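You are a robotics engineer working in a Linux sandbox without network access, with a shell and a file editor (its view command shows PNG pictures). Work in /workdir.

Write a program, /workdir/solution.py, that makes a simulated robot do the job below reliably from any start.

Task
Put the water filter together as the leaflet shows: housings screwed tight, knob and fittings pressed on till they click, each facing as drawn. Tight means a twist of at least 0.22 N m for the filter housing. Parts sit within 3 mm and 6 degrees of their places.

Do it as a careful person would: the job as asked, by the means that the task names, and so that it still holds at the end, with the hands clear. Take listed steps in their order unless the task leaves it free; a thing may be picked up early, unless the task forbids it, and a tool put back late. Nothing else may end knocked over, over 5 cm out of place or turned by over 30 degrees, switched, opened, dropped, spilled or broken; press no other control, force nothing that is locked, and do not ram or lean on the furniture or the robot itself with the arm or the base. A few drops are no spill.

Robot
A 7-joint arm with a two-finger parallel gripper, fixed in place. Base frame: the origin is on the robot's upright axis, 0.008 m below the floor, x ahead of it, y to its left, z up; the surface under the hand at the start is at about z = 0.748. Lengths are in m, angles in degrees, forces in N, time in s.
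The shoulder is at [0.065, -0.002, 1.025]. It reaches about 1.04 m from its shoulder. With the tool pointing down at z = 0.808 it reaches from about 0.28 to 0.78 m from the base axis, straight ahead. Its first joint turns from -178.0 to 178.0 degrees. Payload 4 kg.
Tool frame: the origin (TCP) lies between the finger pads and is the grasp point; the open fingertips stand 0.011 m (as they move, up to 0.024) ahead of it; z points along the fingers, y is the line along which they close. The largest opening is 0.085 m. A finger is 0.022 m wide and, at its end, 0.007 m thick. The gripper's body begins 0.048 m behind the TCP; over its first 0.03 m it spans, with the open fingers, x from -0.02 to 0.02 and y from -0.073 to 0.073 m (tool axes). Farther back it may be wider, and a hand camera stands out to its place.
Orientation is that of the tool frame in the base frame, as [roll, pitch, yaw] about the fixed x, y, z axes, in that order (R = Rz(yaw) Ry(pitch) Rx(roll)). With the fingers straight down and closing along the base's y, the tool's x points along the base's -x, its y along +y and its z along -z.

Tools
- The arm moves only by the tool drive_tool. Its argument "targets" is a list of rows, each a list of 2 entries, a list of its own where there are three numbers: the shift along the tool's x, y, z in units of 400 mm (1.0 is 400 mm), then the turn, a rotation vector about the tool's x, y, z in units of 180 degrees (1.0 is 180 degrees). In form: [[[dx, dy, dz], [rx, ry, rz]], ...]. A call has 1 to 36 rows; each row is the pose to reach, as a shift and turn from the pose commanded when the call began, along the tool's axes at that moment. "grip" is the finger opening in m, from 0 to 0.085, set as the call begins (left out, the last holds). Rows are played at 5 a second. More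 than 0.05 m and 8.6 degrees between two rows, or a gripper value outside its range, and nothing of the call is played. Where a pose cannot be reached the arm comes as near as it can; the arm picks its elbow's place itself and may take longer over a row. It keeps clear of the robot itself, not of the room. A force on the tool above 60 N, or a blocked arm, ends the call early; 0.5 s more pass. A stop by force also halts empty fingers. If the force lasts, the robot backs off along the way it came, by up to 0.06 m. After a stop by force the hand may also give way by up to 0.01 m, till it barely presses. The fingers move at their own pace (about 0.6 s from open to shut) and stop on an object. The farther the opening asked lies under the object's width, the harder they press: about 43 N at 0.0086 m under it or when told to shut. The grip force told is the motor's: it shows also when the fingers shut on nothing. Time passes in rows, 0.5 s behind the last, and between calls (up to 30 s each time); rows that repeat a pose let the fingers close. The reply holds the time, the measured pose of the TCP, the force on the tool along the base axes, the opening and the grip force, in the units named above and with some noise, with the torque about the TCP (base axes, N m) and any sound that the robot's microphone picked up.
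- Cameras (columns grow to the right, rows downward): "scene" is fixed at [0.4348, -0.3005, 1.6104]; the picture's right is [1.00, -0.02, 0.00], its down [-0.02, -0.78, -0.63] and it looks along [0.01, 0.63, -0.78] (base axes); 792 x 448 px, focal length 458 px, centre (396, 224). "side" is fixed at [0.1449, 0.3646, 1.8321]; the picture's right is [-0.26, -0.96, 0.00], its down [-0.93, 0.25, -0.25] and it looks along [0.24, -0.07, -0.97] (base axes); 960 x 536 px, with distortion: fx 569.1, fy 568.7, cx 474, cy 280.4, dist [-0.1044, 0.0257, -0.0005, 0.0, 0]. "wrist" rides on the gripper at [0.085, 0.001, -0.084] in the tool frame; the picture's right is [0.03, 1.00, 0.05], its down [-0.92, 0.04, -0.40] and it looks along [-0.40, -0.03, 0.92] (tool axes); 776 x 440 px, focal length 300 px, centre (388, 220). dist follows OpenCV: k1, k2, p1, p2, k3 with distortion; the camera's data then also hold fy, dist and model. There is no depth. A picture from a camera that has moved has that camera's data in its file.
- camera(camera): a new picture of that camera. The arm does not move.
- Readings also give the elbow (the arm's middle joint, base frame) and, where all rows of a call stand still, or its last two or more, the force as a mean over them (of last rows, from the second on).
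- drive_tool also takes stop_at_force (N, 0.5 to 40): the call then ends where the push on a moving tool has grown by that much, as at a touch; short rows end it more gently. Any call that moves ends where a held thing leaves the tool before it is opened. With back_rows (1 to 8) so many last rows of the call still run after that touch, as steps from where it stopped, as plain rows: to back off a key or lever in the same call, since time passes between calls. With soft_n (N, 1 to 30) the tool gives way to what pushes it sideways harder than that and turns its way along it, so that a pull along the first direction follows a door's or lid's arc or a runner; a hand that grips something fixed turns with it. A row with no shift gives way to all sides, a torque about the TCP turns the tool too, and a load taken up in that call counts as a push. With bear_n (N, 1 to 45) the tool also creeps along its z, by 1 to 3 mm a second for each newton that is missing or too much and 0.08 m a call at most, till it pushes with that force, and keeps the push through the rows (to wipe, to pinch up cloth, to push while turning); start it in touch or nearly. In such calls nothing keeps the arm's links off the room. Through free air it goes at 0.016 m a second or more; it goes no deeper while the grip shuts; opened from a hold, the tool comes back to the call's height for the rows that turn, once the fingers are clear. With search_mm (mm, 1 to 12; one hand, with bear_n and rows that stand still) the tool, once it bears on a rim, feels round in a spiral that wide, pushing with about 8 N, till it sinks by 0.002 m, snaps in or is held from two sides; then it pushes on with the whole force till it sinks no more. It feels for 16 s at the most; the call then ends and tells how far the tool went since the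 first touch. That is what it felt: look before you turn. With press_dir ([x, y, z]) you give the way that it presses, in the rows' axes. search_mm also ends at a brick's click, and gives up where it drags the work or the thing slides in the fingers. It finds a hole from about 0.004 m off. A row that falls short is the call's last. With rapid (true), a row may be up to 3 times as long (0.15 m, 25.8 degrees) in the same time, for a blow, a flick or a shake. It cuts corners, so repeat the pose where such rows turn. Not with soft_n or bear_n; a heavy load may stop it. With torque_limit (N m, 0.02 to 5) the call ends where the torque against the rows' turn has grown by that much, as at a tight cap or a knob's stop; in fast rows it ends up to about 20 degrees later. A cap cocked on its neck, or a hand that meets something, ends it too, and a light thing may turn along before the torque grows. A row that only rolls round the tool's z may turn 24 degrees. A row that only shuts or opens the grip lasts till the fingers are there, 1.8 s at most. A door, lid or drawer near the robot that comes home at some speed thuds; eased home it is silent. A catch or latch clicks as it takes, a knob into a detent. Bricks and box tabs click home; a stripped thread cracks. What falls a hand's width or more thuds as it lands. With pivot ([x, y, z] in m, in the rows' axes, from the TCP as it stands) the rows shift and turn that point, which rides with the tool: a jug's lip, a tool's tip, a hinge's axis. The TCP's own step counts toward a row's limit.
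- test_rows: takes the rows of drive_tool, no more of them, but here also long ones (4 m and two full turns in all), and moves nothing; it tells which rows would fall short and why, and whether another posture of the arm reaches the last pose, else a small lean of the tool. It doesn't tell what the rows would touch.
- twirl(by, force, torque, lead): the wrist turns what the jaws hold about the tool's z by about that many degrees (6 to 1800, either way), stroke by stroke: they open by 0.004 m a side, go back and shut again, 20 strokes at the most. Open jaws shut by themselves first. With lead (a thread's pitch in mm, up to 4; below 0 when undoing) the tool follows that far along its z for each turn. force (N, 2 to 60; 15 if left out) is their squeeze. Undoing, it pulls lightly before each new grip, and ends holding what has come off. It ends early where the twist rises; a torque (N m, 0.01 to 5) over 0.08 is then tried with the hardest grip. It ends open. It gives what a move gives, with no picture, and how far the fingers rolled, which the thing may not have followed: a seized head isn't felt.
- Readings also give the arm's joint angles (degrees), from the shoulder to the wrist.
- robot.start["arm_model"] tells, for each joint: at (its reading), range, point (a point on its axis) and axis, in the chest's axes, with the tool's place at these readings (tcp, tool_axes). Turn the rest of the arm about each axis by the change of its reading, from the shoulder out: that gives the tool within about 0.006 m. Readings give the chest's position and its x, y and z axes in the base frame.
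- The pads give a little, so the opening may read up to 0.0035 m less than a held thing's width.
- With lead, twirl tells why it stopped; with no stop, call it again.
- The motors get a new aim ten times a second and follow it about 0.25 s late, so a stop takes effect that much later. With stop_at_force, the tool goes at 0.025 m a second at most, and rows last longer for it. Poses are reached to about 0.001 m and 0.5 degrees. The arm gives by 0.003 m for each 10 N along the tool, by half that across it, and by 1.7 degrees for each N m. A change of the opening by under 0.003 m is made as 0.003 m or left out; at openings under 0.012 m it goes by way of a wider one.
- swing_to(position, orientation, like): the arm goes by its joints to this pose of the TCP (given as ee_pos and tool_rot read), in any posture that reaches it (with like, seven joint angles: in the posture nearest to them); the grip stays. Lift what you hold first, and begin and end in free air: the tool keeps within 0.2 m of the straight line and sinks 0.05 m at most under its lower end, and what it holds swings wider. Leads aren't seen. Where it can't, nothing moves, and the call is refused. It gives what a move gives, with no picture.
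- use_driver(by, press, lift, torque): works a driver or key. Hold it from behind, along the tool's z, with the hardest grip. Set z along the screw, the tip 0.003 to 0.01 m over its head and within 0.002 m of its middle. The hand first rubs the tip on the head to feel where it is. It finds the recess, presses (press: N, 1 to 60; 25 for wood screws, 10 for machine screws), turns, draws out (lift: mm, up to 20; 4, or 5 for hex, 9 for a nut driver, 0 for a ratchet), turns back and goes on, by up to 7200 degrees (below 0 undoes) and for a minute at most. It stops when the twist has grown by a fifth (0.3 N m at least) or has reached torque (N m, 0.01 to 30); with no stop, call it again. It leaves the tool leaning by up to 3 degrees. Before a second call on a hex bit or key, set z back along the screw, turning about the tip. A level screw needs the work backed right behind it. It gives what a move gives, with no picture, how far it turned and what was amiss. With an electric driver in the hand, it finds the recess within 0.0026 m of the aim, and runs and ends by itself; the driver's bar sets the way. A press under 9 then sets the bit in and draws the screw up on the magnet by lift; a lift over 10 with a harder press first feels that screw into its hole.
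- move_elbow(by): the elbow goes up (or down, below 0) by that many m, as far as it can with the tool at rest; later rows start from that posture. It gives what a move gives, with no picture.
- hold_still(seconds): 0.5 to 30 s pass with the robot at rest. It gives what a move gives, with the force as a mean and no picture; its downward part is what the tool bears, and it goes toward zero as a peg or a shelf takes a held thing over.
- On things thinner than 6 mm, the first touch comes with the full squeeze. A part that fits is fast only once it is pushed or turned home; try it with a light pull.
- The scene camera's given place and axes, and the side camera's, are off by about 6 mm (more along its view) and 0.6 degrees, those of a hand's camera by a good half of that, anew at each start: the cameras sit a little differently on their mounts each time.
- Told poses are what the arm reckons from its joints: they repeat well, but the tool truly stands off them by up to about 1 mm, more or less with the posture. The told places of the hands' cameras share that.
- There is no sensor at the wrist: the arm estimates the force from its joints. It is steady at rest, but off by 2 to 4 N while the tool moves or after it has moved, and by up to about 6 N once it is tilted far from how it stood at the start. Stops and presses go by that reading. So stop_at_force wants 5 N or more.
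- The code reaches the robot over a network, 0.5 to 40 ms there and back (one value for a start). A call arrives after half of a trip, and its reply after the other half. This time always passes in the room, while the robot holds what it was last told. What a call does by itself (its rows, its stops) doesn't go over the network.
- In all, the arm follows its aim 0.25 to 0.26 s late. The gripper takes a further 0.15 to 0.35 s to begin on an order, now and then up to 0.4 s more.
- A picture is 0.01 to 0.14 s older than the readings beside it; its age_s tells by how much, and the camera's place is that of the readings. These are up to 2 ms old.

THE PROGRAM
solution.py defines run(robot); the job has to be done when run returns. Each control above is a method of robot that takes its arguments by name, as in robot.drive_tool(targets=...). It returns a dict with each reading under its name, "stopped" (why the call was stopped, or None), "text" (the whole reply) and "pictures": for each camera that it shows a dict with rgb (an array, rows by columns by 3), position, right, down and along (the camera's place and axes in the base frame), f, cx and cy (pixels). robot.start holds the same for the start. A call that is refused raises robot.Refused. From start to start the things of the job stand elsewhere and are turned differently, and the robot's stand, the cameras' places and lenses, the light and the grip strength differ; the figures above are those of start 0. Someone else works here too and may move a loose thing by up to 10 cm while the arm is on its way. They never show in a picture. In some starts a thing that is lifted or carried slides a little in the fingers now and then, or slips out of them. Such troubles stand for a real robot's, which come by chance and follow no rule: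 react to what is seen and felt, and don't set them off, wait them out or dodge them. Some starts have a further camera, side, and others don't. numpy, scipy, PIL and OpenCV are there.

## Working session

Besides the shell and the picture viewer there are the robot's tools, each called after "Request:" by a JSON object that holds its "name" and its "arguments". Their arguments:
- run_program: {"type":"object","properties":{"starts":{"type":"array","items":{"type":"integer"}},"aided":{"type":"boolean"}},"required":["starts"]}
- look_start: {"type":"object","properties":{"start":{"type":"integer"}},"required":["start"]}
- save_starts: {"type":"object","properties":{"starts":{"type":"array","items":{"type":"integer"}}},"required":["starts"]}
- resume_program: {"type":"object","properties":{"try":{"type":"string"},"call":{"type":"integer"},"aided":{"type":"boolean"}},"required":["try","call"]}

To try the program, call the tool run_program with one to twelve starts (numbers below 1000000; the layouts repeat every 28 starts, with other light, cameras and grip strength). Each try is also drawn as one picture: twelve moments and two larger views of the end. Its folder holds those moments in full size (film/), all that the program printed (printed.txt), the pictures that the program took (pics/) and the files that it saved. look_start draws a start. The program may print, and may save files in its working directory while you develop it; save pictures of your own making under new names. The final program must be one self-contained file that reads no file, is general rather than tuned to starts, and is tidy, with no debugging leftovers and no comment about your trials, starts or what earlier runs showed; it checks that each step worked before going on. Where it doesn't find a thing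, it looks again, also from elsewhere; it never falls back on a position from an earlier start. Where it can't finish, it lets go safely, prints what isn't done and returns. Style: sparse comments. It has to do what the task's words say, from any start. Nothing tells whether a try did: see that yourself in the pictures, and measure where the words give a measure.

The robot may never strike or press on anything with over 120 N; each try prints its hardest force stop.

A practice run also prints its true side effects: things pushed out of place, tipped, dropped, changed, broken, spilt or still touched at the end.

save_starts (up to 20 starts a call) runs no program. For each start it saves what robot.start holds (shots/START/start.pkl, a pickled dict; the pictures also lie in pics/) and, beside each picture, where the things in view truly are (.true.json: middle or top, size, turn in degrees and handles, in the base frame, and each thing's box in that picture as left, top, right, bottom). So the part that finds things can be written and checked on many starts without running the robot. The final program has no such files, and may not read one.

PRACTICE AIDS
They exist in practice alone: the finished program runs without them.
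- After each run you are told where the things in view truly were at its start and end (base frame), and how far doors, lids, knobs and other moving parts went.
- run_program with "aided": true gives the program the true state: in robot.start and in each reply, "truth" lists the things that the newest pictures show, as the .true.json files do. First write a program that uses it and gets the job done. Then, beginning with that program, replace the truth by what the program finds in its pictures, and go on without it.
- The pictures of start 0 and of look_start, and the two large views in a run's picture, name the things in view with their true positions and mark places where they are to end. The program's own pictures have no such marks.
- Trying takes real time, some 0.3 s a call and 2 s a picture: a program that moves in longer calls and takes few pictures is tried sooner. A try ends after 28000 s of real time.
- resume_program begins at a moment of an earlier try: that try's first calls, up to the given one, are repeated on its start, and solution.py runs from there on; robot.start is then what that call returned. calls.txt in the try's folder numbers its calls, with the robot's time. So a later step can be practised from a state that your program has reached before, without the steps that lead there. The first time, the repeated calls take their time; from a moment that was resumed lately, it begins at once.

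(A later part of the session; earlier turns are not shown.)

```bash
cd /workdir && grep -h -A1 "refused" runs/0*/log.txt | grep -v '^--' | paste - - | cut -c1-200 | awk '{$1=$1};1' | head -40; grep -h "robot's body" runs/0*/log.txt | wc -l; grep -l "robot's body" runs/0*/log.txt
```

```text
refused [0.19470164 0.53481703 1.01527026] [ 87.00348838 14.28716384 0. 118.24531374 83.84048545 20.47122324 77.7630437 ]
refused [0.19472772 0.53525482 1.0151478 ] [ 87.06657551 14.36246321 0. 118.47189706 85.47519031 20.53095687 76.10771527]
refused [0.1956 0.5337 0.97119822] [ 87.06882682 19.39756649 0. 122.73916584 110.00494019 22.01881056 36.21135564]
refused [-0.06568404 0.61313266 1.00119822] [101.35298052 32.66567609 0. 72.74071493 -0.25548083 56.59256695 0.8928813 ]
refused [-0.01804183 0.58172339 1.00119822] [97.38369604 27.46866118 0. 81.5869451 -0.29055195 52.94366656 0.98578065]
refused [-0.07096933 0.5226734 1.00119822] [103.91185517 33.33095462 0. 68.73536302 -0.0273943 77.9088538 134.33118244]
refused [0.43696615 0.33839361 0.96093146] [ 28.69433037 16.3492521 0. 129.89504617 -113.98815261 24.04768847 -42.88634091]
refused [0.4382 0.3373 0.95915919] [ 27.89134264 16.9358023 0. 130.3105651 -115.30336055 25.53307681 -28.08554108]
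refused [0.43548758 0.33600268 0.9607907 ] [ 28.46874302 16.08212699 0. 130.14824024 -113.31864684 24.03736042 -43.33488341]
refused [0.437 0.3363 0.96011346] [ 27.35957832 16.80933251 0. 130.35879848 -113.80871794 26.1557053 -29.52926693]
refused [0.436577 0.33784454 0.96049893] [ 28.64646825 16.32038234 0. 129.86249901 -113.41451428 23.96165855 -43.35185049]
refused [0.4379 0.3374 0.95942348] [ 28.02527296 16.93504653 0. 130.76885876 -117.36985688 25.81597451 -25.86834836]
refused [0.23473835 0.46345116 0.98648919] [ 87.85707525 13.75787554 0. 125.18024908 84.75110697 30.88977227 58.53929944]
refused [0.43882605 0.34144136 0.96080421] [ 29.00608082 16.69332211 0. 129.43230511 -114.23314361 23.89190323 -42.90178878]
refused [0.43839056 0.34086227 0.96078947] [ 29.17557675 16.52880435 0. 129.44640971 -114.11262078 23.47719236 -43.3344512 ]
refused [0.3741 0.3777 0.9739] [ 58.71822005 11.21014289 0. 126.56303374 80.69906058 13.89152495 128.65357378]
refused [0.3574 0.3767 0.95186557] [ 79.9675492 24.10017104 0. 131.38385064 99.69377802 48.40548522 29.29024174]
refused [0.3742 0.3768 0.9722] [ 58.48207893 11.31842262 0. 126.76956972 81.64520301 13.57550252 127.34993837]
refused [0.3726 0.3769 0.9723] [ 58.61194468 11.18755353 0. 126.96467419 82.12318044 13.49742517 127.12017601]
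refused [0.3748 0.3789 0.9706] [ 63.11655986 13.06593455 0. 129.4576379 102.10205995 21.38598471 105.71207335]
refused [0.3605 0.3726 0.95256851] [ 71.57078556 19.09519148 0. 137.55236914 120.59858948 39.12600894 76.7654287 ]
refused [0.3643 0.3753 0.9627] [ 65.90222645 13.75814048 0. 130.68168961 101.23374163 24.40999654 103.05352641]
refused [0.3637 0.3745 0.9595] [ 67.49288832 14.86311114 0. 131.706956 104.60806414 27.45873802 97.79367288]
refused [0.3649 0.3766 0.956 ] [ 62.79146559 15.00456283 0. 118.49925178 47.17451781 26.18064495 159.80287897]
refused [0.3591 0.3698 0.95816336] [ 66.16494239 14.27798471 0. 135.7885308 119.77465238 27.72286512 81.48662576]
7
runs/037_start17/log.txt
```

```bash
cd /workdir && sed -n 196,320p runs/037_start17/log.txt | cut -c1-150 | grep -v "^   down" | head -90
```

```text
   set down -0.8 e -1.4 -0.5 1.2 F -1.8 -0.6 1.9 w 20.5 39.9
  spout [0.26, 0.26, 0.25] 81
     (429,707,747.3 y59 t93.2)
   direct 0.69
   plan 0.69 (180, 48, 0) (0, 0, 38) 0 (429,707,747.3 y59 t93.2) 70
   look 82 0.9,0.4,-0.2/-0.2,-0.1,0.8 0.58
   look 83 0.3,-0.3,-0.1/-0.7,-0.2,-1.6 0.72
   grip e -0.1 0.3 -0.4 F -1.8 0.7 0.1 w 20.5 39.7
     held -0.6,0.3,0.6/-5.1,-1.0,-4.6 0.72 -14.6,1.0,-2.9/-4.2,-14.1,-2.9 0.68
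   base 84 [13.5 45.1] 42.0 0.3 [-20.3  48. ]
   base 85 [-0.2 -1. ] 0.1 0.82 [ 28.2 -73.2]
     held -0.4,-0.0,0.4/-1.1,-0.5,-1.1 0.74 -1.0,0.1,1.8/-0.4,-0.4,-0.3 0.77
   base 86 [26.8 59.1] 27.6 0.41 [-23.6  50.3]
   base 87 [0.2 0.1] -0.1 0.8 [ 29.  -72.6]
     held 0.2,0.1,0.0/0.0,0.1,-0.0 0.63 0.5,0.1,-0.3/-0.0,1.2,-0.1 0.65
   base 88 [22.  62.7] 11.8 0.31 [-23.9  52.2]
   base 89 [-0.1  0.1] 0.2 0.82 [ 28.8 -72.7]
the way to the base was blocked e 0.0 0.0 0.0 F -0.7 -1.0 -1.0 w 20.5 39.9 out of reach, approached as far as the arm can: row 14 (row 14: the arm wou
  MISHAP the way to the base was blocked 1124
  PRINT spout: the way to the base was blocked
refused [0.3742 0.3768 0.9722] [ 58.48207893  11.31842262   0.         126.76956972  81.64520301
  13.57550252 127.34993837]
   set down 0.1 e -0.9 0.3 2.1 F -2.3 0.2 2.2 w 20.5 40.2
  spout [0.26, 0.26, 0.24] 93
     (431,708,744.2 y11 t89.8)
   direct 1.24
   plan 1.24 (174, 48, 0) (0, 0, 38) 0 (431,708,744.2 y11 t89.8) 70
   look 94 1.7,1.9,-0.0/0.1,0.0,-1.4 0.53
   look 95 -2.1,0.5,0.0/0.4,0.1,4.0 0.56
   grip e 0.1 0.5 -0.6 F -1.8 0.9 -0.2 w 20.5 39.2
     held -2.1,0.1,0.5/1.6,-0.8,1.3 0.8 -1.0,-0.0,-1.5/-0.2,1.0,-0.2 0.71
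   base 96 [12.4 47.4] 42.0 0.37 [23.8 46.3]
   base 97 [0. 0.] -0.3 0.83 [ 29.3 -72.6]
     held -0.2,0.1,0.1/3.0,-0.1,2.9 0.83 1.3,0.3,-2.0/5.2,4.0,5.2 0.75
   base 98 [19.7 63.2] -9.6 0.29 [-23.3  49.5]
   base 99 [-0.2 -0.1] 0.1 0.8 [ 28.5 -73. ]
     held -0.2,0.1,0.1/-0.1,-0.0,0.1 0.78 0.2,0.1,-0.5/1.1,1.0,1.2 0.79
   base 100 [19.7 58.9] 8.3 0.32 [-23.   48.6]
   base 101 [ 0.4 -0.1] -0.2 0.78 [ 29.7 -72.5]
the way to the base was blocked e 0.0 0.0 0.0 F -1.7 -0.6 -2.9 w 19.8 39.8 out of reach, approached as far as the arm can: row 14 (row 14: the arm wou
  MISHAP the way to the base was blocked 1176
  PRINT spout: the way to the base was blocked
refused [0.3726 0.3769 0.9723] [ 58.61194468  11.18755353   0.         126.96467419  82.12318044
  13.49742517 127.12017601]
   set down -0.9 e 2.0 -0.0 1.1 F -0.1 2.6 3.0 w 19.8 40.1
  spout [0.26, 0.26, 0.25] 105
     (437,709,746.0 y66 t91.9)
   direct 0.66
   plan 0.66 (180, 48, 0) (0, 0, 38) 0 (437,709,746.0 y66 t91.9) 70
   look 106 -0.8,1.6,-0.1/-0.2,-0.0,0.6 0.53
   look 107 0.8,0.2,-0.2/-0.8,-0.3,-0.2 0.51
   grip e 0.0 -0.2 -0.3 F -1.8 0.9 -0.5 w 20.5 39.9
     held -1.0,-0.0,-0.1/-0.1,0.0,0.1 0.5 -0.7,0.5,-2.5/3.8,2.6,4.1 0.82
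   base 108 [20.2 64.3] -9.0 0.26 [-9.4 46.2]
   base 109 [-0.2  0.1] -0.0 0.8 [ 22.7 -75. ]
     held 0.5,-0.3,-0.3/0.1,0.5,0.1 0.88 1.1,-0.3,-0.4/12.6,1.0,10.3 0.78
   base 110 [14.5 47. ] 42.0 0.38 [-20.9  42.6]
   base 111 [ 0. -0.] 0.1 0.78 [ 28.1 -73. ]
     held 0.5,0.0,-0.3/0.1,0.5,0.3 0.77 1.8,0.2,-2.2/12.4,4.1,10.0 0.85
   base 112 [33.4 57.2] 30.0 0.39 [-21.3  41. ]
   base 113 [ 0.1 -0.1] 0.0 0.81 [ 27.6 -73.1]
the way to the base was blocked e 0.0 0.0 0.0 F -2.0 0.5 -2.2 w 19.8 39.7 out of reach, approached as far as the arm can: row 14 (row 14: the arm woul
  MISHAP the way to the base was blocked 1227
  PRINT spout: the way to the base was blocked
refused [0.3748 0.3789 0.9706] [ 63.11655986  13.06593455   0.         129.4576379  102.10205995
  21.38598471 105.71207335]
   set down 6.3 e 0.0 0.0 0.0 F -0.7 1.3 -2.2 w 19.8 39.8 stopped in row 10: touch
  spout [0.26, 0.26, 0.23] 117
     (441,714,744.2 y5 t89.8)
   direct 0.64
   plan 0.64 (180, 48, 0) (0, 0, 38) 0 (441,714,744.2 y5 t89.8) 70
   look 118 1.7,1.5,-0.0/-0.2,-0.0,-2.3 0.52
   look 119 -2.8,0.0,-0.1/0.5,0.1,4.6 0.53
   grip e -0.4 0.5 -0.0 F -0.3 2.3 1.0 w 20.5 39.9
     held -1.5,-0.1,0.2/0.3,-0.4,0.1 0.76 -0.4,-0.1,-1.6/-0.7,1.3,-0.7 0.77
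   base 120 [24.7 56.9] 6.9 0.33 [-22.2  48.1]
   base 121 [0.2 0.4] -0.1 0.82 [ 28.1 -72.9]
     held -0.2,0.2,0.2/-0.2,-0.3,-0.0 0.86 0.5,0.2,-0.8/1.8,2.0,1.9 0.79
   base 122 [17.6 62.7] -8.7 0.34 [-23.2  47.5]
   base 123 [-0.1 -0.3] -0.1 0.79 [ 19.8 -75.9]
     held 0.1,0.2,-0.2/0.0,0.4,0.3 0.62 1.7,-0.1,-1.8/-0.6,3.8,-0.6 0.79
   base 124 [10.  47.1] -8.6 0.3 [-23.7  48.1]
   base 125 [-0.6  0.1] 0.3 0.82 [ 28.  -73.2]
     held 0.0,0.5,-0.3/0.1,0.5,0.3 0.73 2.4,0.3,-2.8/1.9,5.3,1.8 0.75
   base 126 [0.5 0.7] 0.0 0.65 [ -10.2 -174.4]
     held 0.1,-0.1,-0.2/-0.1,0.5,0.0 0.66 1.8,-0.4,-1.9/-10.7,4.2,-8.4 0.71
   base 127 [0.  0.1] 0.0 0.65 [ -16.3 -171.6]
     held -0.1,0.0,0.1/-0.1,-0.0,0.1 0.72 -0.0,-0.0,0.2/1.2,1.4,1.2 0.88
   base 128 [0.  0.1] 0.0 0.7 [ -26.  -166.4]
     held -0.1,0.2,-0.3/0.4,0.5,0.4 0.88 0.6,0.1,-1.5/0.9,2.9,0.8 0.9
```

```bash
cd /workdir && cat src/b_vision.py src/c_base.py
```

```text
GAMMA = 1.7


def fingertip_reach(width):
    """How far the fingertips stand ahead of the TCP at this opening."""
    return float(np.interp(width, [0, 0.02, 0.04, 0.06, 0.085], [0.0243, 0.0238, 0.0218, 0.0182, 0.011]))


def box_corners(x, y, z):
    return np.array([[i, j, k] for i in x for j in y for k in z], float)


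def finger_boxes(width):
    tip, half = fingertip_reach(width), width / 2
    boxes = [box_corners((-0.0125, 0.0125), (half - 0.001, half + 0.009), (tip - 0.04, tip + 0.001)),
             box_corners((-0.0125, 0.0125), (half, half + 0.02), (tip - 0.04, tip - 0.012)),
             box_corners((-0.021, 0.021), (0, half + 0.05), (-0.06, tip - 0.04))]
    return boxes + [box * [1, -1, 1] for box in boxes]


class View:
    """A picture with its camera. mount is the shared correction (shift, turn) in the camera's axes."""

    def __init__(self, picture, mount=None, hand=None):
        self.rgb = picture["rgb"].astype(np.float32)
        self.told_eye = np.array(picture["position"], float)
        u, _, vt = np.linalg.svd(np.array([picture[k] for k in ("right", "down", "along")]).T)
        self.told_axes = u @ vt
        self.focal = np.array([picture["f"], picture.get("fy", picture["f"])])
        self.centre = np.array([picture["cx"], picture["cy"]]) - 0.5
        self.dist = np.array(picture.get("dist", np.zeros(5)), float)
        self.mount = np.zeros(6) if mount is None else mount
        self.hand = hand

    @property
    def eye(self):
        return self.told_eye + self.told_axes @ self.mount[:3]

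    @property
    def axes(self):
        return self.told_axes @ rotvec(self.mount[3:])

    def project(self, points):
        local = (points - self.eye) @ self.axes
        flat = local[..., :2] / np.maximum(local[..., 2:], 1e-3)
        if self.dist.any():
            r2 = np.minimum((flat ** 2).sum(-1, keepdims=True), 2.0)
            flat = flat * (1 + self.dist[0] * r2 + self.dist[1] * r2 ** 2)
        return flat * self.focal + self.centre

    def rays(self, pixels):
        flat = (np.asarray(pixels, float) - self.centre) / self.focal
        if self.dist.any():
            flat = cv2.undistortPoints(flat.reshape(-1, 1, 2), np.eye(3), self.dist).reshape(flat.shape)
        return unit(np.concatenate([flat, np.ones_like(flat[..., :1])], -1) @ self.axes.T)

    def on_plane(self, pixels, z):
        rays = self.rays(pixels)
        return self.eye + rays * (z - self.eye[2]) / np.minimum(rays[..., 2:], -1e-3)

    @cached_property
    def clear(self):
        """1 where the picture isn't covered by the fingers."""
        mask = np.zeros(self.rgb.shape[:2], np.uint8)
        mask[3:-3, 3:-3] = 1
        if self.hand:
            p, R, width = self.hand
            for box in finger_boxes(width):
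                cv2.fillConvexPoly(mask, cv2.convexHull(self.project(p + box @ R.T).astype(np.int32)), 0)
        return cv2.erode(mask, np.ones((3, 3), np.uint8)).astype(np.float32)

    @cached_property
    def light(self):
        return (self.rgb / 255) ** GAMMA

    @cached_property
    def tint(self):
        """Colour without brightness, in which shading makes no edges."""
        smooth = cv2.GaussianBlur(self.rgb, (0, 0), 0.7) + 8
        return smooth / smooth.sum(2, keepdims=True)


def in_hand(views):
    """The mean of these pictures, as seen from the tool's frame."""
    axes = np.mean([v.hand[1].T @ v.told_axes for v in views], 0)
    picture = dict(zip(("right", "down", "along"), axes.T), f=views[0].focal[0],
                   cx=views[0].centre[0] + 0.5, cy=views[0].centre[1] + 0.5,
                   position=np.mean([(v.told_eye - v.hand[0]) @ v.hand[1] for v in views], 0),
                   rgb=255 * np.mean([v.light for v in views], 0) ** (1 / GAMMA))
    return View(picture, views[0].mount)


def sample(image, pixels):
    flat = pixels.reshape(-1, 2).astype(np.float32)
    padded = np.vstack([flat, np.zeros((1024 - len(flat) % 1024, 2), np.float32)]).reshape(-1, 1024, 2)
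    values = cv2.remap(image, padded, None, cv2.INTER_LINEAR)
    return values.reshape(-1, *image.shape[2:])[:len(flat)].reshape(pixels.shape[:-1] + image.shape[2:])


def rod(a, b, radius, edges="s", bore=0.0, end_radius=None):
    """A round solid from a to b in mm. edges: s sides, a and b the ends' rims, h the bore's rim at b."""
    a, b = (np.array([0, 0, e] if np.isscalar(e) else e, float) for e in (a, b))
    return a, b, radius, radius if end_radius is None else end_radius, bore, edges


class Body:
    """A shape made of rods, with its place and size."""

    by_tint = False

    def __init__(self, shape, p, R, scale):
        self.shape, self.p, self.R, self.scale = shape, np.array(p, float), R, scale

    def at(self, p, R):
        moved = copy(self)
        moved.p, moved.R = np.array(p, float), R
        return moved

    def turned(self, turn, pivot, shift=0.0):
        return self.at(pivot + turn @ (self.p - pivot) + shift, turn @ self.R)

    def spun(self, deg):
        return self.at(self.p, self.R @ rot_z(deg))

    def seen_from(self, p, R):
        return self.at((self.p - p) @ R, R.T @ self.R)

    def carried_to(self, p, R):
        return self.at(p + R @ self.p, R @ self.R)

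    def world(self, local):
        return self.p + np.asarray(local) * (self.scale / 1000) @ self.R.T

    def local(self, world):
        return (world - self.p) @ self.R * (1000 / self.scale)

    def contains(self, world, margin):
        points = self.local(world)
        inside = np.zeros(points.shape[:-1], bool)
        for a, b, ra, rb, bore, _ in self.shape:
            length = np.linalg.norm(b - a)
            along = (points - a) @ (b - a) / length
            off = np.sqrt(np.maximum(((points - a) ** 2).sum(-1) - along ** 2, 0))
            radius = ra + (rb - ra) * np.clip(along / length, 0, 1)
            inside |= ((along > -margin) & (along < length + margin) & (off < radius + margin)
                       & (off >= (bore - margin if bore else 0)))
        return inside

    def outline(self, view, others=(), spacing=2.5):
        """The edge points (local mm) that this view sees, with their tangents."""
        eye = self.local(view.eye)
        points, tangents = [], []
        for a, b, ra, rb, bore, edges in self.shape:
            axis = unit(b - a)
            across = (eye - a) - axis * ((eye - a) @ axis)
            u = unit(across + 1e-9)
            v = np.cross(axis, u)
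            step = spacing * np.linalg.norm(eye - (a + b) / 2) / view.focal[0]
            for key, centre, radius in (("a", a, ra), ("b", b, rb), ("h", b, bore)):
                if key in edges:
                    angle = np.linspace(0, 2 * np.pi, max(8, int(2 * np.pi * radius / step)), endpoint=False)[:, None]
                    points.append(centre + radius * (np.cos(angle) * u + np.sin(angle) * v))
                    tangents.append(np.cos(angle) * v - np.sin(angle) * u)
            length = np.linalg.norm(b - a)
            cos = (ra + (rb - ra) * ((eye - a) @ axis) / length) / (np.linalg.norm(across) + 1e-9)
            if "s" in edges and abs(cos) < 0.95:
                count = max(1, round(length * np.linalg.norm(across) / np.linalg.norm(eye - (a + b) / 2) / step))
                t = (np.arange(count)[:, None] + 0.5) / count
                for side in (1, -1) if ra else (1,):
                    normal = cos * u + side * np.sqrt(1 - cos ** 2) * v
                    line = b - a + (rb - ra) * normal
                    points.append(a + ra * normal + t * line)
                    tangents.append(np.tile(unit(line), (count, 1)))
        points, tangents = np.vstack(points), np.vstack(tangents)
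        world = self.world(points)
        towards = unit(view.eye - world)[:, None]
        seen = ~self.contains(world[:, None] + towards * np.geomspace(5e-4, 0.12, 24)[:, None], -0.03).any(1)
        for other in others:
            steps = np.arange(0.003, np.linalg.norm(view.eye - self.p), 0.005)[:, None]
            seen &= ~other.contains(world[:, None] + towards * steps, 0.7).any(1)
        return points[seen], tangents[seen]


def surface_points(body):
    points = []
    for a, b, ra, _, _, _ in body.shape:
        u = unit(np.cross(b - a, [0.31, 0.53, 0.79]))
        v = np.cross(unit(b - a), u)
        angle = np.linspace(0, 2 * np.pi, max(4, int(ra)), endpoint=False)[:, None]
        for centre in np.linspace(a, b, 2 + int(np.linalg.norm(b - a) / 12)):
            points.append(centre + ra * (np.cos(angle) * u + np.sin(angle) * v))
    return body.world(np.vstack(points))


def project_edges(view, body, points, tangents):
    pixels = view.project(body.world(points))
    along = unit(view.project(body.world(points + 0.1 * tangents)) - pixels + 1e-12)
    return pixels, along[:, ::-1] * [1, -1]


def match_edges(view, body, reach, others=()):
    """Pairs outline points with the nearest strong edge: points, edge pixels, normals, weights."""
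    points, tangents = body.outline(view, others)
    pixels, normals = project_edges(view, body, points, tangents)
    keep = sample(view.clear, pixels) > 0.99
    points, pixels, normals = points[keep], pixels[keep], normals[keep]
    offsets = np.arange(-reach - 1.5, reach + 1.51, 0.5)
    line = pixels[:, None] + offsets[:, None] * normals[:, None]
    along = (normals[:, ::-1] * [1, -1])[:, None]
    profile = sum(sample(view.tint if body.by_tint else view.light, line + k * along) for k in (-1, 0, 1)) / 3
    gain = 50 if body.by_tint else 9 / (profile.mean((1, 2))[:, None] + 0.02) ** 0.7
    slope = gain * np.linalg.norm(profile[:, 2:] - profile[:, :-2], axis=-1)
    left, mid, right = slope[:, :-2], slope[:, 1:-1], slope[:, 2:]
    offsets = offsets[2:-2]
    merit = np.sqrt(mid) * ((mid >= left) & (mid >= right)) * np.exp(-0.5 * (offsets / reach) ** 2)
    pick = np.arange(len(points)), merit.argmax(1)
    bend = np.minimum(left[pick] - 2 * mid[pick] + right[pick], -1e-6)
    shift = offsets[pick[1]] + np.clip(0.25 * (left[pick] - right[pick]) / bend, -0.5, 0.5)
    weights = np.clip((mid[pick] - 0.4) / 1.6, 0, 1) * (merit[pick] > 0)
    return points, pixels + shift[:, None] * normals, normals, weights


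def edge_errors(view, body, match):
    points, pixels, normals, _ = match
    return ((view.project(body.world(points)) - pixels) * normals).sum(1)


def fit_edges(build, spread, views, reaches=(5, 3, 1.5), others=(), emphasis=None):
    """Finds the x for which build(x), a body or one for each view, lies on the pictures' edges.

    Gives that and the share of its outline that has an edge under it."""
    spread = np.asarray(spread, float)
    x = np.zeros(len(spread))

    def bodies(y):
        built = build(y * spread)
        return built if isinstance(built, list) else [built] * len(views)

    def errors(y):
        return np.concatenate([edge_errors(*each) for each in zip(views, bodies(y), matches)])

    def residuals(y):
        error = errors(y) / (0.25 * reach)
        return np.r_[np.sign(error) * np.sqrt(np.log1p(error ** 2)) * weights * 0.6, y]

    for reach in reaches:
        matches = [match_edges(view, body, reach, others) for view, body in zip(views, bodies(x))]
        weights = np.concatenate([m[3] * k for m, k in zip(matches, emphasis or [1] * len(views))])
        x = least_squares(residuals, x, method="lm", xtol=1e-5, ftol=1e-5, max_nfev=25 * (len(x) + 1)).x
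    hits = (np.abs(errors(x)) < 0.8) & (weights > 0.2)
    return build(x * spread), (hits.mean() if len(hits) > 15 else 0.0)


# The base's axes: x runs from IN to OUT, y from the ports to the sockets, z up from its underside.
PLATE_TOP, PORT_TOP, SOCKET_TOP = 28.0, 44.3, 41.6
PORTS = np.array([[-110.0, -40, 0], [-41, -40, 0], [41, -40, 0], [110, -40, 0]])
SOCKETS = np.array([[-82.0, 29, 0], [0, 29, 0], [82, 29, 0]])
PORT_SHAPES = [rod(at + UP * PLATE_TOP, at + UP * PORT_TOP, radius, "sab", radius - 5.5)
               for at, radius in zip(PORTS, (10.2, 9.15, 12.0, 11.15))]
SOCKET_SHAPES = [rod(at + UP * PLATE_TOP, at + UP * SOCKET_TOP, 22.85, "sah", 19.07) for at in SOCKETS]
PLATE_POINTS = [(x, y, PLATE_TOP - 1) for x in range(-135, 136, 10) for y in (-67, -45, -22, 0, 22, 45, 67)]
FINGER_EDGES = [rod(np.multiply(a, [1, side, 1]), np.multiply(b, [1, side, 1]), 0) for side in (1, -1) for a, b in (
    ((-11.1, 42.55, -18), (-11.1, 42.55, 7)), ((-8, 42.33, 11), (8, 42.33, 11)), ((11, 44.3, 7.95), (11, 48.3, 7.95)),
    ((11, 48.9, 3), (11, 48.9, 8)), ((11, 44.5, -26.05), (11, 48, -26.05)), ((11, 43.95, -24), (11, 43.95, 6)))]


def blue_spots(view):
    red, _, blue = cv2.split(cv2.GaussianBlur(view.rgb, (0, 0), 0.8))
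    mask = ((blue - red) / (blue + red + 20) > 0.27) & (view.clear > 0)
    mask = cv2.morphologyEx(mask.astype(np.uint8), cv2.MORPH_CLOSE, np.ones((3, 3), np.uint8))
    contours = cv2.findContours(mask, cv2.RETR_EXTERNAL, cv2.CHAIN_APPROX_SIMPLE)[0]
    moments = [cv2.moments(cv2.convexHull(c)) for c in contours]
    moments = sorted((m for m in moments if m["m00"] > 10), key=lambda m: -m["m00"])[:30]
    return np.array([[m["m10"] / m["m00"], m["m01"] / m["m00"]] for m in moments]).reshape(-1, 2)


def spot_base(view, table):
    """A row of blue ports beside a pale plate: (merit, rough base, port numbers, their pixels) or None."""
    pixels = blue_spots(view)
    spots = view.on_plane(pixels, table + 0.038)
    plate = np.array([[x, y, PLATE_TOP] for x in (-120, -41, 41, 120) for y in (-15, 10, 35, 55)])
    best = None
    for i, j in np.ndindex(len(spots), len(spots)):
        for m, n in ((0, 3), (0, 2), (1, 3)):
            scale = 1000 * np.linalg.norm(spots[j] - spots[i]) / (PORTS[n, 0] - PORTS[m, 0])
            if not 0.82 < scale < 1.25:
                continue
            R = rot_z(bearing(spots[j] - spots[i]))
            base = Body(PORT_SHAPES + SOCKET_SHAPES, spots[i] - UP * 0.038 - R @ PORTS[m] * scale / 1000, R, scale)
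            gaps = np.linalg.norm((base.world(PORTS)[:, None] - spots)[..., :2], axis=-1)
            ports = np.flatnonzero(gaps.min(1) < 0.009)
            if len(ports) < 3:
                continue
            at = view.project(base.world(plate))
            colours = sample(view.rgb, at)[sample(view.clear, at) > 0.5]
            pale = colours.min(1) / np.percentile(view.rgb[::8, ::8].min(2), 97)
            if len(pale) >= 6 and np.median(pale) > 0.55:
                merit = len(ports) + 5 * np.minimum(pale, 1.1).mean() - 50 * gaps.min(1)[ports].sum()
                if best is None or merit > best[0]:
                    best = merit, base, ports, pixels[gaps.argmin(1)[ports]]
    return best


def calibrate(views, base, mount):
    """Fits the base's pose and size together with the hand camera's true seat on its bracket."""
    def builder(start, seat):
        def build(x):
            mount[:] = seat + x[5:11]
            return Body(start.shape, start.p + x[:3], rot_z(x[3]) @ start.R, start.scale + x[4])
        return build

    sightings = [(view, found) for view in views if (found := spot_base(view, base.p[2]))
                 and np.linalg.norm(found[1].p - base.p) < 0.05]
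    if len(sightings) < 3:
        return base, 0.0
    spread = np.array([0.03, 0.03, 0.03, 10, 0.1] + [0.004] * 3 + [0.007] * 3)
    rough = builder(base, np.zeros(6))

    def residuals(y):
        centres = rough(y * spread).world(PORTS + UP * 37)
        return np.concatenate([(v.project(centres[found[2]]) - found[3]).ravel() / 2 for v, found in sightings] + [y / 2])

    base = rough(least_squares(residuals, np.zeros(11), loss="soft_l1").x * spread)
    base, _ = fit_edges(builder(base, mount.copy()), spread, views, reaches=(6, 4, 2.5))
    fine = builder(base, mount.copy())

    def with_fingers(x):
        return [fine(x)] * len(views) + [Body(FINGER_EDGES, np.zeros(3), rot_z(x[11]), 1.0)]

    bodies, quality = fit_edges(with_fingers, [*spread, 0.3], views + [in_hand(views)], (5, 3, 2, 1.5),
                                emphasis=[1] * len(views) + [1.5])
    return bodies[0], quality
```

```bash
cd /workdir && cat src/d_parts.py; cat ed.py chk.py
```

```text
BOARD_TOP = 14.5


def chain(points, radius):
    return [rod(a, b, radius) for a, b in zip(points, points[1:])]


def circle(radius, z, count):
    return [heading(a) * radius + UP * z for a in np.linspace(0, 360, count + 1)]


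def pinches(width, *heights):
    return tuple((z, width) for z in heights)


def hands(yaws, rolls):
    return tuple((yaw, roll) for roll in rolls for yaw in yaws)


@dataclass
class Grip:
    width: float = 0.0
    point: tuple = (0, 0, 0)
    depth: float = 0.0              # from that point to the fingertips
    axis: tuple = (0, 0, 1)         # along which the part touches the pads
    hands: tuple = ((0, 0),)        # the hand's (yaw, roll) on it, the best first
    slope: float = -5.5             # what a lean of the hand adds to the depth, times its sine
    room: float = 10.0              # how much wider the fingers open


@dataclass(eq=False)
class Kind:
    """A sort of part, in mm from the middle of its foot, facing as it does on the base."""
    name: str
    shape: list
    colour: str
    swatch: list                    # points that show its colour
    grip: Grip
    is_round: bool = True
    rest: float = 0.0               # height of its foot over the board
    rolls: tuple = (0,)             # how it can be turned about its axis when on its side
    fallen_grips: tuple = ()
    pinches: tuple = ()             # (height, width) where it can be taken just to move it
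    fallen_shape: tuple = ()        # what shows only when it lies
    collar: float = 0.0             # radius of the holder without which it doesn't stand


def cartridge(colour):
    return Kind(f"{colour} cartridge", [rod(0, 102.5, 17.1, "sab", 7.8, end_radius=17.3)], colour,
                circle(13.5, 102, 6) + [UP * z for z in (10, 25, 40, 55, 70)], Grip(34.6, (0, 0, 90), 13),
                pinches=pinches(34.6, 52, 30, 74, 8, 96))


NECK = [(0, -y, z) for y, z in ((0, 54), (0, 112), (0.9, 121), (4.5, 129.3), (11.2, 135.8), (19.4, 139.9),
                                (28.5, 141.2), (38, 141), (48, 138.6), (54.6, 131.2), (56.3, 121), (56.2, 104))]
RING_HANDS = tuple((yaw, side * roll) for roll in (10, 0, 16, 22) for yaw, side in ((0, -1), (180, 1)))
RING = Kind("sealing ring", chain(circle(25.25, 2.4, 24), 2.25), "red", circle(25.2, 2.4, 12),
            Grip(4.7, (0, 25.2, 2.4), 3.6, (1, 0, 0), RING_HANDS, slope=0), rest=7.3, rolls=())
TUBE = Kind("core tube", [rod(0, 113, 7.35, "sabh", 4.9)], "grey", [UP * z for z in range(8, 108, 11)],
            Grip(14.6, (0, 0, 100), 16), pinches=pinches(14.6, 56, 32, 80, 8, 104))
CARTRIDGES = [cartridge(colour) for colour in ("white", "black", "orange")]
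HOUSING = Kind("filter housing", [rod(0, 14.6, 27.15, "sabh", 23.35)], "blue", circle(25.5, 11, 12),
               Grip(53.5, (0, 0, 103), 13), pinches=pinches(53.5, 56, 32, 80, 8, 102),
               fallen_shape=(rod(14.6, 105, 26.75, "s", 26.75),))
HOUSING_HULL = rod(0, 117, 27.5, "")
CORE = Kind("valve core", [rod(1.2, 14.6, 6.4, "sa"), rod(14.6, 26.4, 9.4, "sb"), rod(26.4, 38.2, 3.7, "sb")], "brass",
            circle(6, 24, 6), Grip(19.4, (0, 0, 23), 5), rest=1.0, collar=12,
            pinches=pinches(19.4, 20.5, 15, 26, 10) + pinches(12.8, 2))
KNOB = Kind("knob", [rod(0, 16, 12.83, "sab"), rod(16, 18.5, 12.83, "b", end_radius=11.15)], "blue", circle(8, 10, 6),
            Grip(25.6, (0, 0, 11), 7), pinches=pinches(25.6, 8, 2, 15))
ELBOW = Kind("hose elbow",
             [rod(1, 15, 4.55, "sa"), rod(15, 42.4, 9.2, "sa"), rod(42.4, 44.7, 9.2, "b", end_radius=6.55),
              rod((-8, 0, 34.3), (-26.6, 0, 34.3), 5.3), rod((-26.6, 0, 34.3), (-34.4, 0, 34.3), 5.7, "sb", end_radius=4.2)],
             "black", [(0, 0, 22), (4, 0, 36), (0, 4, 36), (0, -4, 36)] + [(-x, 0, 34) for x in (12, 18, 24, 30)],
             Grip(18.5, (0, 0, 34), 13, hands=hands((180, 0), (0, 5, -5, 10, -10))), is_round=False, rest=1.5, collar=9.5,
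             rolls=(0, -45, -90, -135, 180), pinches=pinches(18.5, 16) + pinches(9.1, 2),
             fallen_grips=(Grip(43.6, (-12.6, 0, 34.3), 14, hands=hands((-90, 90, -83, 83, -97, 97), [0])),
                           Grip(18.5, (0, 0, 34), 13, hands=hands((180, 0), [0]))))
GAUGE = Kind("pressure gauge",
             [rod(0, 15, 3.35, "sa"), rod(15, 29, 7.8, "sa"), rod((0, -8, 46.5), (0, 8, 46.5), 19.4, "sab"),
              rod((0, -8, 46.5), (0, -9.5, 46.5), 16.8, "b")],
             "grey", [(x, y, z) for x, z in ((-14, 47), (14, 47), (0, 61), (0, 36)) for y in (-4, 4)],
             Grip(39.0, (0, 0, 46.5), 11, (0, 1, 0), hands([-90], (0, 6, -6, 12, -12))), is_round=False, rest=1.0, collar=8.5,
             rolls=(0, 35, -35, 90), pinches=pinches(15.6, 15.5) + pinches(6.7, 2),
             fallen_grips=(Grip(39.0, (0, 0, 46.5), 14, (0, 1, 0), hands((-90, 90), [0])),
                           Grip(17.5, (0, 0, 46.5), 14, hands=hands((0, 180), [0]))))
SPOUT = Kind("spout",
             [rod(0, 14.5, 5.2, ""), rod(14.5, 50.3, 9.6, "sab"), rod(50.3, 54, 9.6, "", end_radius=5)] + chain(NECK, 3.8),
             "chrome", circle(6, 53, 3) + NECK[2:10],
             Grip(8.2, (0, 0, 122), 14, hands=hands((90, -90), (0, 3, -3))), is_round=False, rest=2.0, collar=10,
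             rolls=(90, -90), pinches=pinches(19.2, 42, 30, 18, 52), fallen_shape=(rod(0, 14.5, 5.2, "sa"),),
             fallen_grips=(Grip(19.2, (0, 0, 38), 14, hands=hands((0, 180, 6, 174, -6, 186), [0])),))
RAILS = Kind("rails", [edge for y in (-13.5, 9.5) for z in (0, -RING.rest) for edge in
                       chain([(-32, y, z), (32, y, z), (32, y + 4, z), (-32, y + 4, z), (-32, y, z)], 0)], "", [(0, 0, 0)], Grip())
RAIL_POINTS = [(x, y, z) for x in range(-34, 35, 4) for y in (-13.5, -9.5, 9.5, 13.5) for z in (-0.5, -4)]
BASE = Kind("filter base", PORT_SHAPES + [(*socket[:5], "sh") for socket in SOCKET_SHAPES], "blue",
            [at + point for at in PORTS for point in circle(7, 37, 4)], Grip())
COLOURLESS = ("grey", "black", "white", "chrome")
SEARCH_ORDER = [HOUSING, RING, *CARTRIDGES[::-1], KNOB, CORE, TUBE, SPOUT, ELBOW, GAUGE]


class Part(Body):
    def __init__(self, kind, p, R, scale, grip=None):
        self.kind, self.lying = kind, bool(R[2, 2] < 0.5)
        super().__init__([*kind.shape, *kind.fallen_shape] if self.lying else kind.shape, p, R, scale)
        self.by_tint = kind is RING or (kind is CORE and self.lying)
        self.grip = grip or kind.grip
        self.width = self.grip.width * scale / 1000
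        self.opening = self.width + self.grip.room / 1000
        self.radius = self.width / 2 + self.grip.point[1] * scale / 1000

    @property
    def grip_point(self):
        return self.world(self.grip.point)

    @property
    def hull(self):
        return Body([HOUSING_HULL], self.p, self.R, self.scale) if self.kind is HOUSING else self

    @property
    def skin(self):
        return surface_points(self.hull)

    @property
    def middle(self):
        return (self.skin.min(0) + self.skin.max(0)) / 2

    def overlaps(self, other):
        return np.linalg.norm(self.middle - other.middle) < 0.015 or other.hull.contains(self.skin, 1).mean() > 0.25

    def with_grip(self, grip):
        return Part(self.kind, self.p, self.R, self.scale, grip)

    def ways_to_take(self):
        """As (cost, part). A fallen tube or cartridge goes by either end, a standing elbow also along its barb."""
        if self.lying and self.kind in (TUBE, *CARTRIDGES):
            across = unit(np.cross(self.R[:, 2], UP))
            return [(0, self), (0, self.turned(rotvec(across * np.pi), self.middle))]
        if self.lying and self.kind.fallen_grips:
            return [(0, self.with_grip(grip)) for grip in self.kind.fallen_grips]
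        return [(0, self)] + [(4, self.with_grip(ELBOW.fallen_grips[0]))] * (self.kind is ELBOW)

    def ways_to_shift(self):
        """Only to be moved, a fallen part can be taken from above at several places along its axis."""
        if not self.lying:
            return self.ways_to_take()
        above = bearing(self.R[2])
        yaws = [above + side + off for off in ([0] if self.kind.is_round else (0, 20, -20)) for side in (0, 180)]
        return [(0.4 * rank, self.with_grip(Grip(width, (0, 0, z), 9, hands=hands(yaws, [0]), slope=0, room=7)))
                for rank, (z, width) in enumerate(self.kind.pinches)]

    def laid_flat(self):
        """The smallest turn that brings it to rest on a level top."""
        if not self.lying:
            return rotvec(np.cross(self.R[:, 2], UP))
        level = rot_z(bearing(self.R[:, 2]) + 90) @ rotvec([np.pi / 2, 0, 0]) @ rot_z(self.kind.rolls[0])
        return max((level @ rot_z(roll) @ self.R.T for roll in range(0, 360, 2 if self.kind.is_round else 180)), key=np.trace)


def ramp(value, zero, one):
    return np.clip((value - zero) / (one - zero), 0, 1)


def edge_field(view, by_tint=False):
    """Edge strength (0 to 1) times the cosine and sine of twice the edge normal's angle."""
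    logs = 3 * np.log(view.tint) if by_tint else np.log(cv2.GaussianBlur(view.rgb, (0, 0), 0.7) + 20)
    gx, gy = (cv2.Sobel(logs, -1, *order) / 8 for order in ((1, 0), (0, 1)))
    field = np.dstack([(gx * gx - gy * gy).sum(2), 2 * (gx * gy).sum(2)])
    return field / ((gx * gx + gy * gy).sum(2, keepdims=True) + 0.13 ** 2)


class Finder:
    """Looks for parts in a set of views, first by colour and then by outline."""

    def __init__(self, views, white, scale):
        self.views, self.white, self.scale = views, white, scale
        self.fields = cache(lambda by_tint=False, blur=0.1:
                            [cv2.GaussianBlur(edge_field(view, by_tint), (0, 0), blur) for view in views])
        self.maps = cache(lambda kind: [self.colour_map(n, kind.colour) for n in range(len(views))])

    def colour_map(self, number, colour):
        rgb = (cv2.GaussianBlur(self.views[number].rgb, (0, 0), 1.0) + 8) / self.white
        red, yellow = np.log(rgb[..., 0] / rgb[..., 1]), np.log(rgb[..., 1] / rgb[..., 2])
        bright = rgb.mean(2) / np.median(rgb[::8, ::8].mean(2))
        grey = ramp(np.abs(red + yellow), 0.3, 0.14) * ramp(np.abs(red - yellow), 0.4, 0.2)
        likeness = {
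            "red": lambda: ramp(red - 0.3 * yellow, 0.27, 0.45),
            "orange": lambda: ramp(red + 0.6 * yellow, 0.42, 0.65),
            "brass": lambda: ramp(yellow, 0.45, 0.8),
            "blue": lambda: ramp(red + yellow, 0.0, -0.4),
            "grey": lambda: grey,
            "black": lambda: grey * ramp(bright, 1.25, 0.85),
            "white": lambda: ramp(np.abs(red + yellow), 0.42, 0.25) * ramp(bright, 0.6, 1.3),
            "chrome": lambda: ramp(red + yellow, -0.1, 0.05) * ramp(
                cv2.GaussianBlur(np.linalg.norm(self.fields()[number], axis=2), (0, 0), 2.5), 0.1, 0.55),
        }[colour]()
        return cv2.GaussianBlur(likeness.astype(np.float32), (0, 0), 1.0)

    def colour_score(self, maps, part, shifts):
        points = part.world(part.kind.swatch) + shifts[:, None]
        total, weight = 0.0, 0.3
        for view, image in zip(self.views, maps):
            pixels = view.project(points)
            clear = sample(view.clear, pixels)
            total, weight = total + (sample(image, pixels) * clear).mean(1), weight + clear.mean(1)
        return total / weight

    def edge_merit(self, part, coarse=True):
        """The part's outline points, and a function that tells how well moved sets of them lie on edges."""
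        outlines = []
        for view, field in zip(self.views, self.fields(part.by_tint and part.lying, 1.5 if coarse else 0.1)):
            if sample(view.clear, view.project(part.world(part.kind.swatch))).any():
                points, tangents = part.outline(view, spacing=4 if coarse else 2.5)
                nx, ny = project_edges(view, part, points, tangents)[1].T
                outlines.append((points, np.c_[nx * nx - ny * ny, 2 * nx * ny], view, field))

        def merit(moved):
            total, weight = np.zeros(len(moved)), 0.3
            for points, directions, view, field in outlines:
                pixels, moved = view.project(moved[:, :len(points)]), moved[:, len(points):]
                clear = sample(view.clear, pixels)
                total, weight = total + ((sample(field, pixels) * directions).sum(2) * clear).mean(1), weight + clear.mean(1)
            return total / weight

        return np.vstack([*map(first, outlines), np.zeros((0, 3))]), merit

    def edge_score(self, part, shifts, coarse=False):
        middle = shifts.mean(0)
        points, merit = self.edge_merit(part.at(part.p + middle, part.R), coarse)
        return merit(part.world(points) + shifts[:, None])

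    def clutter(self, points):
        seen = [(sample(view.clear, view.project(points)), sample(field, view.project(points)))
                for view, field in zip(self.views, self.fields())]
        return np.median([(clear @ np.linalg.norm(edges, axis=1) + 1) / (clear.sum() + 1) for clear, edges in seen])

    def refine(self, part, others):
        if part.kind is RING:
            part, _ = fit_ring(part, self, np.diag([0.012, 0.012, 0.015, 0.5, 0.5, 0])[:5], others)
        else:
            part, _ = fit_part(part, self.views, others, (6, 3, 1.5) if part.lying else (3, 2, 1.5))
        return self.settle(part, np.zeros((1, 3)))

    def spots(self, parts, centre, radius, taken, count):
        """Where the colour of one of these parts stands out most: (shift, the parts in order of likeness)."""
        standing_out = [image - 0.6 * cv2.blur(image, (41, 41)) for image in self.maps(parts[0].kind)]
        cells = grid(radius, 0.004) + centre * [1, 1, 0]
        side = round(len(cells) ** 0.5)
        free = np.linalg.norm((cells - centre)[:, :2], axis=1) < radius
        for at, keep_off in taken:
            free &= np.linalg.norm((cells - at)[:, :2], axis=1) > keep_off
        scores = np.zeros((len(parts), len(cells)))
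        for row, part in zip(scores, parts):
            row[free] = self.colour_score(standing_out, part, cells[free])
        best = scores.max(0)
        peaks = np.flatnonzero((best == ndimage.maximum_filter(best.reshape(side, side), 5).ravel()) & (best > 0.12))
        return [(cells[peak], [parts[n] for n in np.argsort(-scores[:, peak])]) for peak in peaks[np.argsort(-best[peaks])][:count]]

    def settle(self, part, shifts, coarse=False):
        scores = self.edge_score(part, shifts, coarse) * np.sqrt(self.colour_score(self.maps(part.kind), part, shifts))
        return scores.max(), part.at(part.p + shifts[scores.argmax()], part.R)

    def find(self, kind, poses, centre, radius, taken=(), tries=10):
        """Standing candidates, best first. poses lists the (rotation, foot height) it may have."""
        spots = self.spots([Part(kind, UP * z, R, self.scale) for R, z in poses], centre, radius, taken, tries)
        found = [max((self.settle(part, grid(0.0075, 0.0015) + at) for part in parts[:10]), key=first) for at, parts in spots]
        return distinct(found, lambda a, b: np.linalg.norm((a.p - b.p)[:2]) < max(0.018, 1.6 * a.radius))

    def find_fallen(self, kind, floors, centre, radius, taken):
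        """The same for a part on its side, which may also be rolled over or propped up."""
        def laid(R, z):
            part = Part(kind, np.zeros(3), R, self.scale)
            return part.at(np.r_[-part.world(kind.swatch).mean(0)[:2], z - part.skin[:, 2].min()], R)

        def alike(a, b):
            return np.linalg.norm(a.p - b.p) < 0.015 and angle_between(a.R, b.R) < 25

        turns = [rot_z(yaw) @ rotvec([np.pi / 2, 0, 0]) @ rot_z(roll) for roll in kind.rolls
                 for yaw in range(0, 360, 15 if len(kind.rolls) > 2 else 6)]
        spots = self.spots([laid(R, z) for R in turns for z in floors], centre, radius, taken, 12)
        shifts = np.vstack([grid(0.009, 0.003) + UP * z for z in (-0.006, 0, 0.006)])
        rough = [(max(self.settle(part, shifts + at, True)[0] for part in parts[:8]), at, parts) for at, parts in spots]
        found = [self.settle(part, shifts + at, True) for _, at, parts in sorted(rough, key=first)[-3:] for part in parts[:150]]
        freedoms = np.diag([0.004, 0.004, 0.007, 0.3, 0.3, 0.15])
        return [best_motion(part, *self.edge_merit(part), freedoms) for part in distinct(found, alike)[:8]]


def distinct(hits, alike):
    """The parts of these (score, part), best first, without those that are like a better one."""
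    kept = []
    for _, part in sorted(hits, key=first, reverse=True):
        if not any(alike(part, other) for other in kept):
            kept.append(part)
    return kept


def grid(radius, step):
    line = np.arange(-round(radius / step), round(radius / step) + 1) * step
    return np.array([[x, y, 0] for x in line for y in line])


def standing_poses(kind, z):
    sag = rotvec([np.radians(3.5 if kind is SPOUT else 0), 0, 0])
    yaws = [0] if kind.is_round else range(0, 180 if kind is GAUGE else 360, 10 if kind is SPOUT else 15)
    return [(rot_z(yaw) @ sag, z) for yaw in yaws]


def plate_colour(views, base):
    points = base.world([[x, y, PLATE_TOP] for x in (-120, -75, 0, 75, 120) for y in (-20, -10)])
    colour = np.median(np.vstack([sample(view.rgb, view.project(points)) for view in views]), 0) + 8
    return colour / colour.mean()


def dial_in_front(gauge, views):
    """The gauge's outline is alike from both sides; only the dial is brighter than its case."""
    votes = 0.0
    for view in views:
        facing = unit(gauge.grip_point - view.eye) @ gauge.R[:, 1]
        face = view.project(gauge.world([(x, -9.5 * np.sign(facing), 46.5 + z) for x in (-8, 0, 8) for z in (-4, 5)]))
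        eye = gauge.local(view.eye) - gauge.grip.point
        angles = np.arctan2(eye[0], eye[2]) + np.linspace(-0.9, 0.9, 9)
        case = view.project(gauge.world([(19.4 * np.sin(a), 0, 46.5 + 19.4 * np.cos(a)) for a in angles]))
        ratio = (np.median(sample(view.rgb, face)) + 8) / (np.percentile(sample(view.rgb, case), 35) + 8)
        votes += facing ** 3 * sample(view.clear, face).min() * np.log(ratio / 1.35)
        log('     dial', round(facing, 2), round(ratio, 2))
    return votes >= 0


def find_rails(ring, finder):
    """The pair of rails that a ring is laid out on."""
    shifts, options = grid(0.006, 0.001), []
    for deg in range(0, 180, 2):
        rails = Part(RAILS, ring.p, rot_z(deg), ring.scale)
        scores = finder.edge_score(rails, shifts)
        options.append((scores.max(), rails.at(ring.p + shifts[scores.argmax()], rails.R)))
    return max(options, key=first)[1]


def ring_on_socket(seated, finder, base):
    """The likeliest way for a ring to lie on its socket (flat on the plate, on the rim or aslant), and how red it is."""
    def redness(ring):
        points, values = ring.world(circle(25.25, 2.2, 48)), []
        for view, image in zip(finder.views, finder.maps(RING)):
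            sight = points[:, None] + unit(view.eye - points)[:, None] * np.arange(0.004, 0.03, 0.002)[:, None]
            pixels = view.project(points[~base.contains(sight, 0.5).any(1)])
            values += list(sample(image, pixels)[sample(view.clear, pixels) > 0.99])
        return sum(values) / (len(values) + 1)

    middle = seated.world(UP * 2.2)
    caught = [seated.turned(rotvec(heading(yaw) * np.radians(tilt)), middle, UP * (seated.radius * np.radians(tilt) + lift / 1000))
              for tilt, lift in ((13, 0), (18, 0), (21, 0), (13, 5), (7, 3), (7, 7), (7, 11), (0, 6), (0, 9), (0, 12))
              for yaw in (range(0, 360, 15) if tilt else [0])]
    options = [(redness(seated) + 0.05, seated)] + [(redness(ring), ring) for ring in caught]
    log('     redness', round(options[0][0], 2), round(max(o[0] for o in options[1:]), 2))
    return max(options, key=first)


def fit_part(part, views, others=(), reaches=(5, 3, 1.5)):
    free = part.lying and len(views) > 1
    tilt = 0.08 if free else 0.02 if part.kind.rest or part.lying else 0.004
    spread = [0.003, 0.003, 0.004 if free else 0.0007, tilt, tilt, 1e-6 if part.kind.is_round else 0.06, 0.06 if part.lying else 1e-6]
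    return fit_edges(lambda x: part.at(part.p + x[:3], rotvec(UP * x[6]) @ part.R @ rotvec(x[3:6])),
                     spread, views, reaches, others)


class Fingers:
    """What the fingers hide, in the tool's frame."""

    def __init__(self, width):
        self.boxes = finger_boxes(width + 0.004)

    def contains(self, points, margin):
        return np.any([((points > box[0]) & (points < box[-1])).all(-1)
                       for box in np.sort(self.boxes, axis=1)], axis=0)


def best_motion(part, points, merit, freedoms):
    """Moves the part about its grip point to where its points have most merit. A freedom is a (shift, turn) limit."""
    pivot, freedoms = part.grip_point, np.array(freedoms, float)

    def motion(x):
        twist = np.atleast_2d(x.T) @ freedoms
        return Rotation.from_rotvec(twist[:, 3:]).as_matrix(), twist[:, :3]

    def misfit(x):
        turn, shift = motion(x)
        moved = (part.world(points) - pivot) @ turn.transpose(0, 2, 1) + (pivot + shift)[:, None]
        return -merit(moved) * (1 - 0.07 * np.abs(x).sum(0))

    best = differential_evolution(misfit, [(-1, 1)] * len(freedoms), popsize=40, maxiter=80, x0=np.zeros(len(freedoms)),
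                                  seed=0, vectorized=True, updating="deferred", polish=False)
    (turn,), (shift,) = motion(best.x)
    return part.turned(turn, pivot, shift)


def fit_ring(ring, finder, freedoms, hiding=()):
    """Lays a ring along the middle of the red band, then onto the band's edges."""
    bands = []
    for view, red in zip(finder.views, finder.maps(RING)):
        size = 0.002 * view.focal[0] / np.linalg.norm(view.eye - ring.p)
        bands.append(cv2.GaussianBlur(red, (0, 0), 0.8 * size) - 0.8 * cv2.GaussianBlur(red, (0, 0), 4 * size))

    def merit(points):
        return sum(sample(band, view.project(points)).mean(1) for view, band in zip(finder.views, bands))

    rough = best_motion(ring, circle(25.2, 2.4, 48), merit, freedoms)
    return fit_edges(lambda x: rough.turned(rotvec(rough.R[:, :2] @ x[3:]), rough.p, x[:3]), [0.001] * 3 + [0.03] * 2,
                     finder.views, (2.5, 2, 1.5), hiding)


def fit_held(held, view, others, white):
    """Where the part sits in the fingers: it can shift and pivot between the pads and roll about its gripped axis."""
    picture = in_hand([view])
    hiding = [Fingers(view.hand[2])] + [other.seen_from(*view.hand[:2]) for other in others]
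    axis = held.R @ held.grip.axis
    freedoms = [(0.008, 0, 0, 0, 0, 0), (0, 0, 0.012, 0, 0, 0), (0, 0, 0, 0, 0.3, 0)]
    if held.kind is RING:
        fit = fit_ring(held, Finder([picture], white, held.scale), freedoms + [(0, 0.003, 0, 0, 0, 0), (0, 0, 0, *axis * 0.7)], hiding)
        log('     held', rel(fit[0], held), round(fit[1], 2))
        return fit
    roll = 1e-6 if held.kind.is_round else 0.45
    field = cv2.GaussianBlur(edge_field(picture), (0, 0), 1.5)
    points, tangents = held.outline(picture, hiding)
    nx, ny = project_edges(picture, held, points, tangents)[1].T

    def merit(moved):
        return (sample(field, picture.project(moved)) * np.c_[nx * nx - ny * ny, 2 * nx * ny]).sum(2).mean(1)

    def polish(start):
        def build(x):
            return start.turned(rotvec(x[3:6] + axis * x[6]), start.grip_point, x[:3])
        return fit_edges(build, [1e-3, 2e-4, 3e-4, 0.004, 0.015, 0.004, roll / 6], [picture], (3, 2, 1.5), hiding)

    near, far = polish(held), polish(best_motion(held, points, merit, freedoms + [(0, 0, 0, *axis * roll)]))
    log('     held', rel(near[0], held), round(near[1], 2), rel(far[0], held), round(far[1], 2))
    return far if far[1] > max(near[1] + 0.13, 0.45) else near
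def sub(f,a,b):
    f='/workdir/src/'+f+'.py'; s=open(f).read(); assert s.count(a)==1,(f,a,s.count(a)); open(f,'w').write(s.replace(a,b))
def between(f,a,z,b):
    f='/workdir/src/'+f+'.py'; s=open(f).read(); assert s.count(a)==1,(f,a,s.count(a)); i=s.index(a); j=s.index(z,i+1) if z else len(s); open(f,'w').write(s[:i]+b+s[j:])
# undefined / unused names
import ast,builtins,sys,symtable,re
s=open('solution.py').read(); top=symtable.symtable(s,'s','exec'); defined={x.get_name() for x in top.get_symbols() if x.is_assigned() or x.is_imported()}|set(dir(builtins))
def walk(t):
    for x in t.get_symbols():
        if x.is_global() and x.is_referenced() and x.get_name() not in defined: print('undefined',t.get_name(),x.get_name())
    for c in t.get_children(): walk(c)
walk(top)
if len(sys.argv)>1:
    T=ast.parse(s)
    for f in ast.walk(T):
        if isinstance(f,ast.FunctionDef):
            st={n.id for n in ast.walk(f) if isinstance(n,ast.Name) and isinstance(n.ctx,ast.Store)}|{a.arg for a in f.args.args}; ld={n.id for n in ast.walk(f) if isinstance(n,ast.Name) and isinstance(n.ctx,ast.Load)}
            if st-ld-{'_','self'}: print('unused in',f.name,st-ld-{'_','self'})
    names={n.name for n in ast.walk(T) if isinstance(n,(ast.FunctionDef,ast.ClassDef))}|{n.attr for n in ast.walk(T) if isinstance(n,ast.Attribute) and isinstance(n.ctx,ast.Store)}|(defined-set(dir(builtins)))
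    print('once:',[n for n in names if len(re.findall(r'\b'+n+r'\b',s))<2])
```

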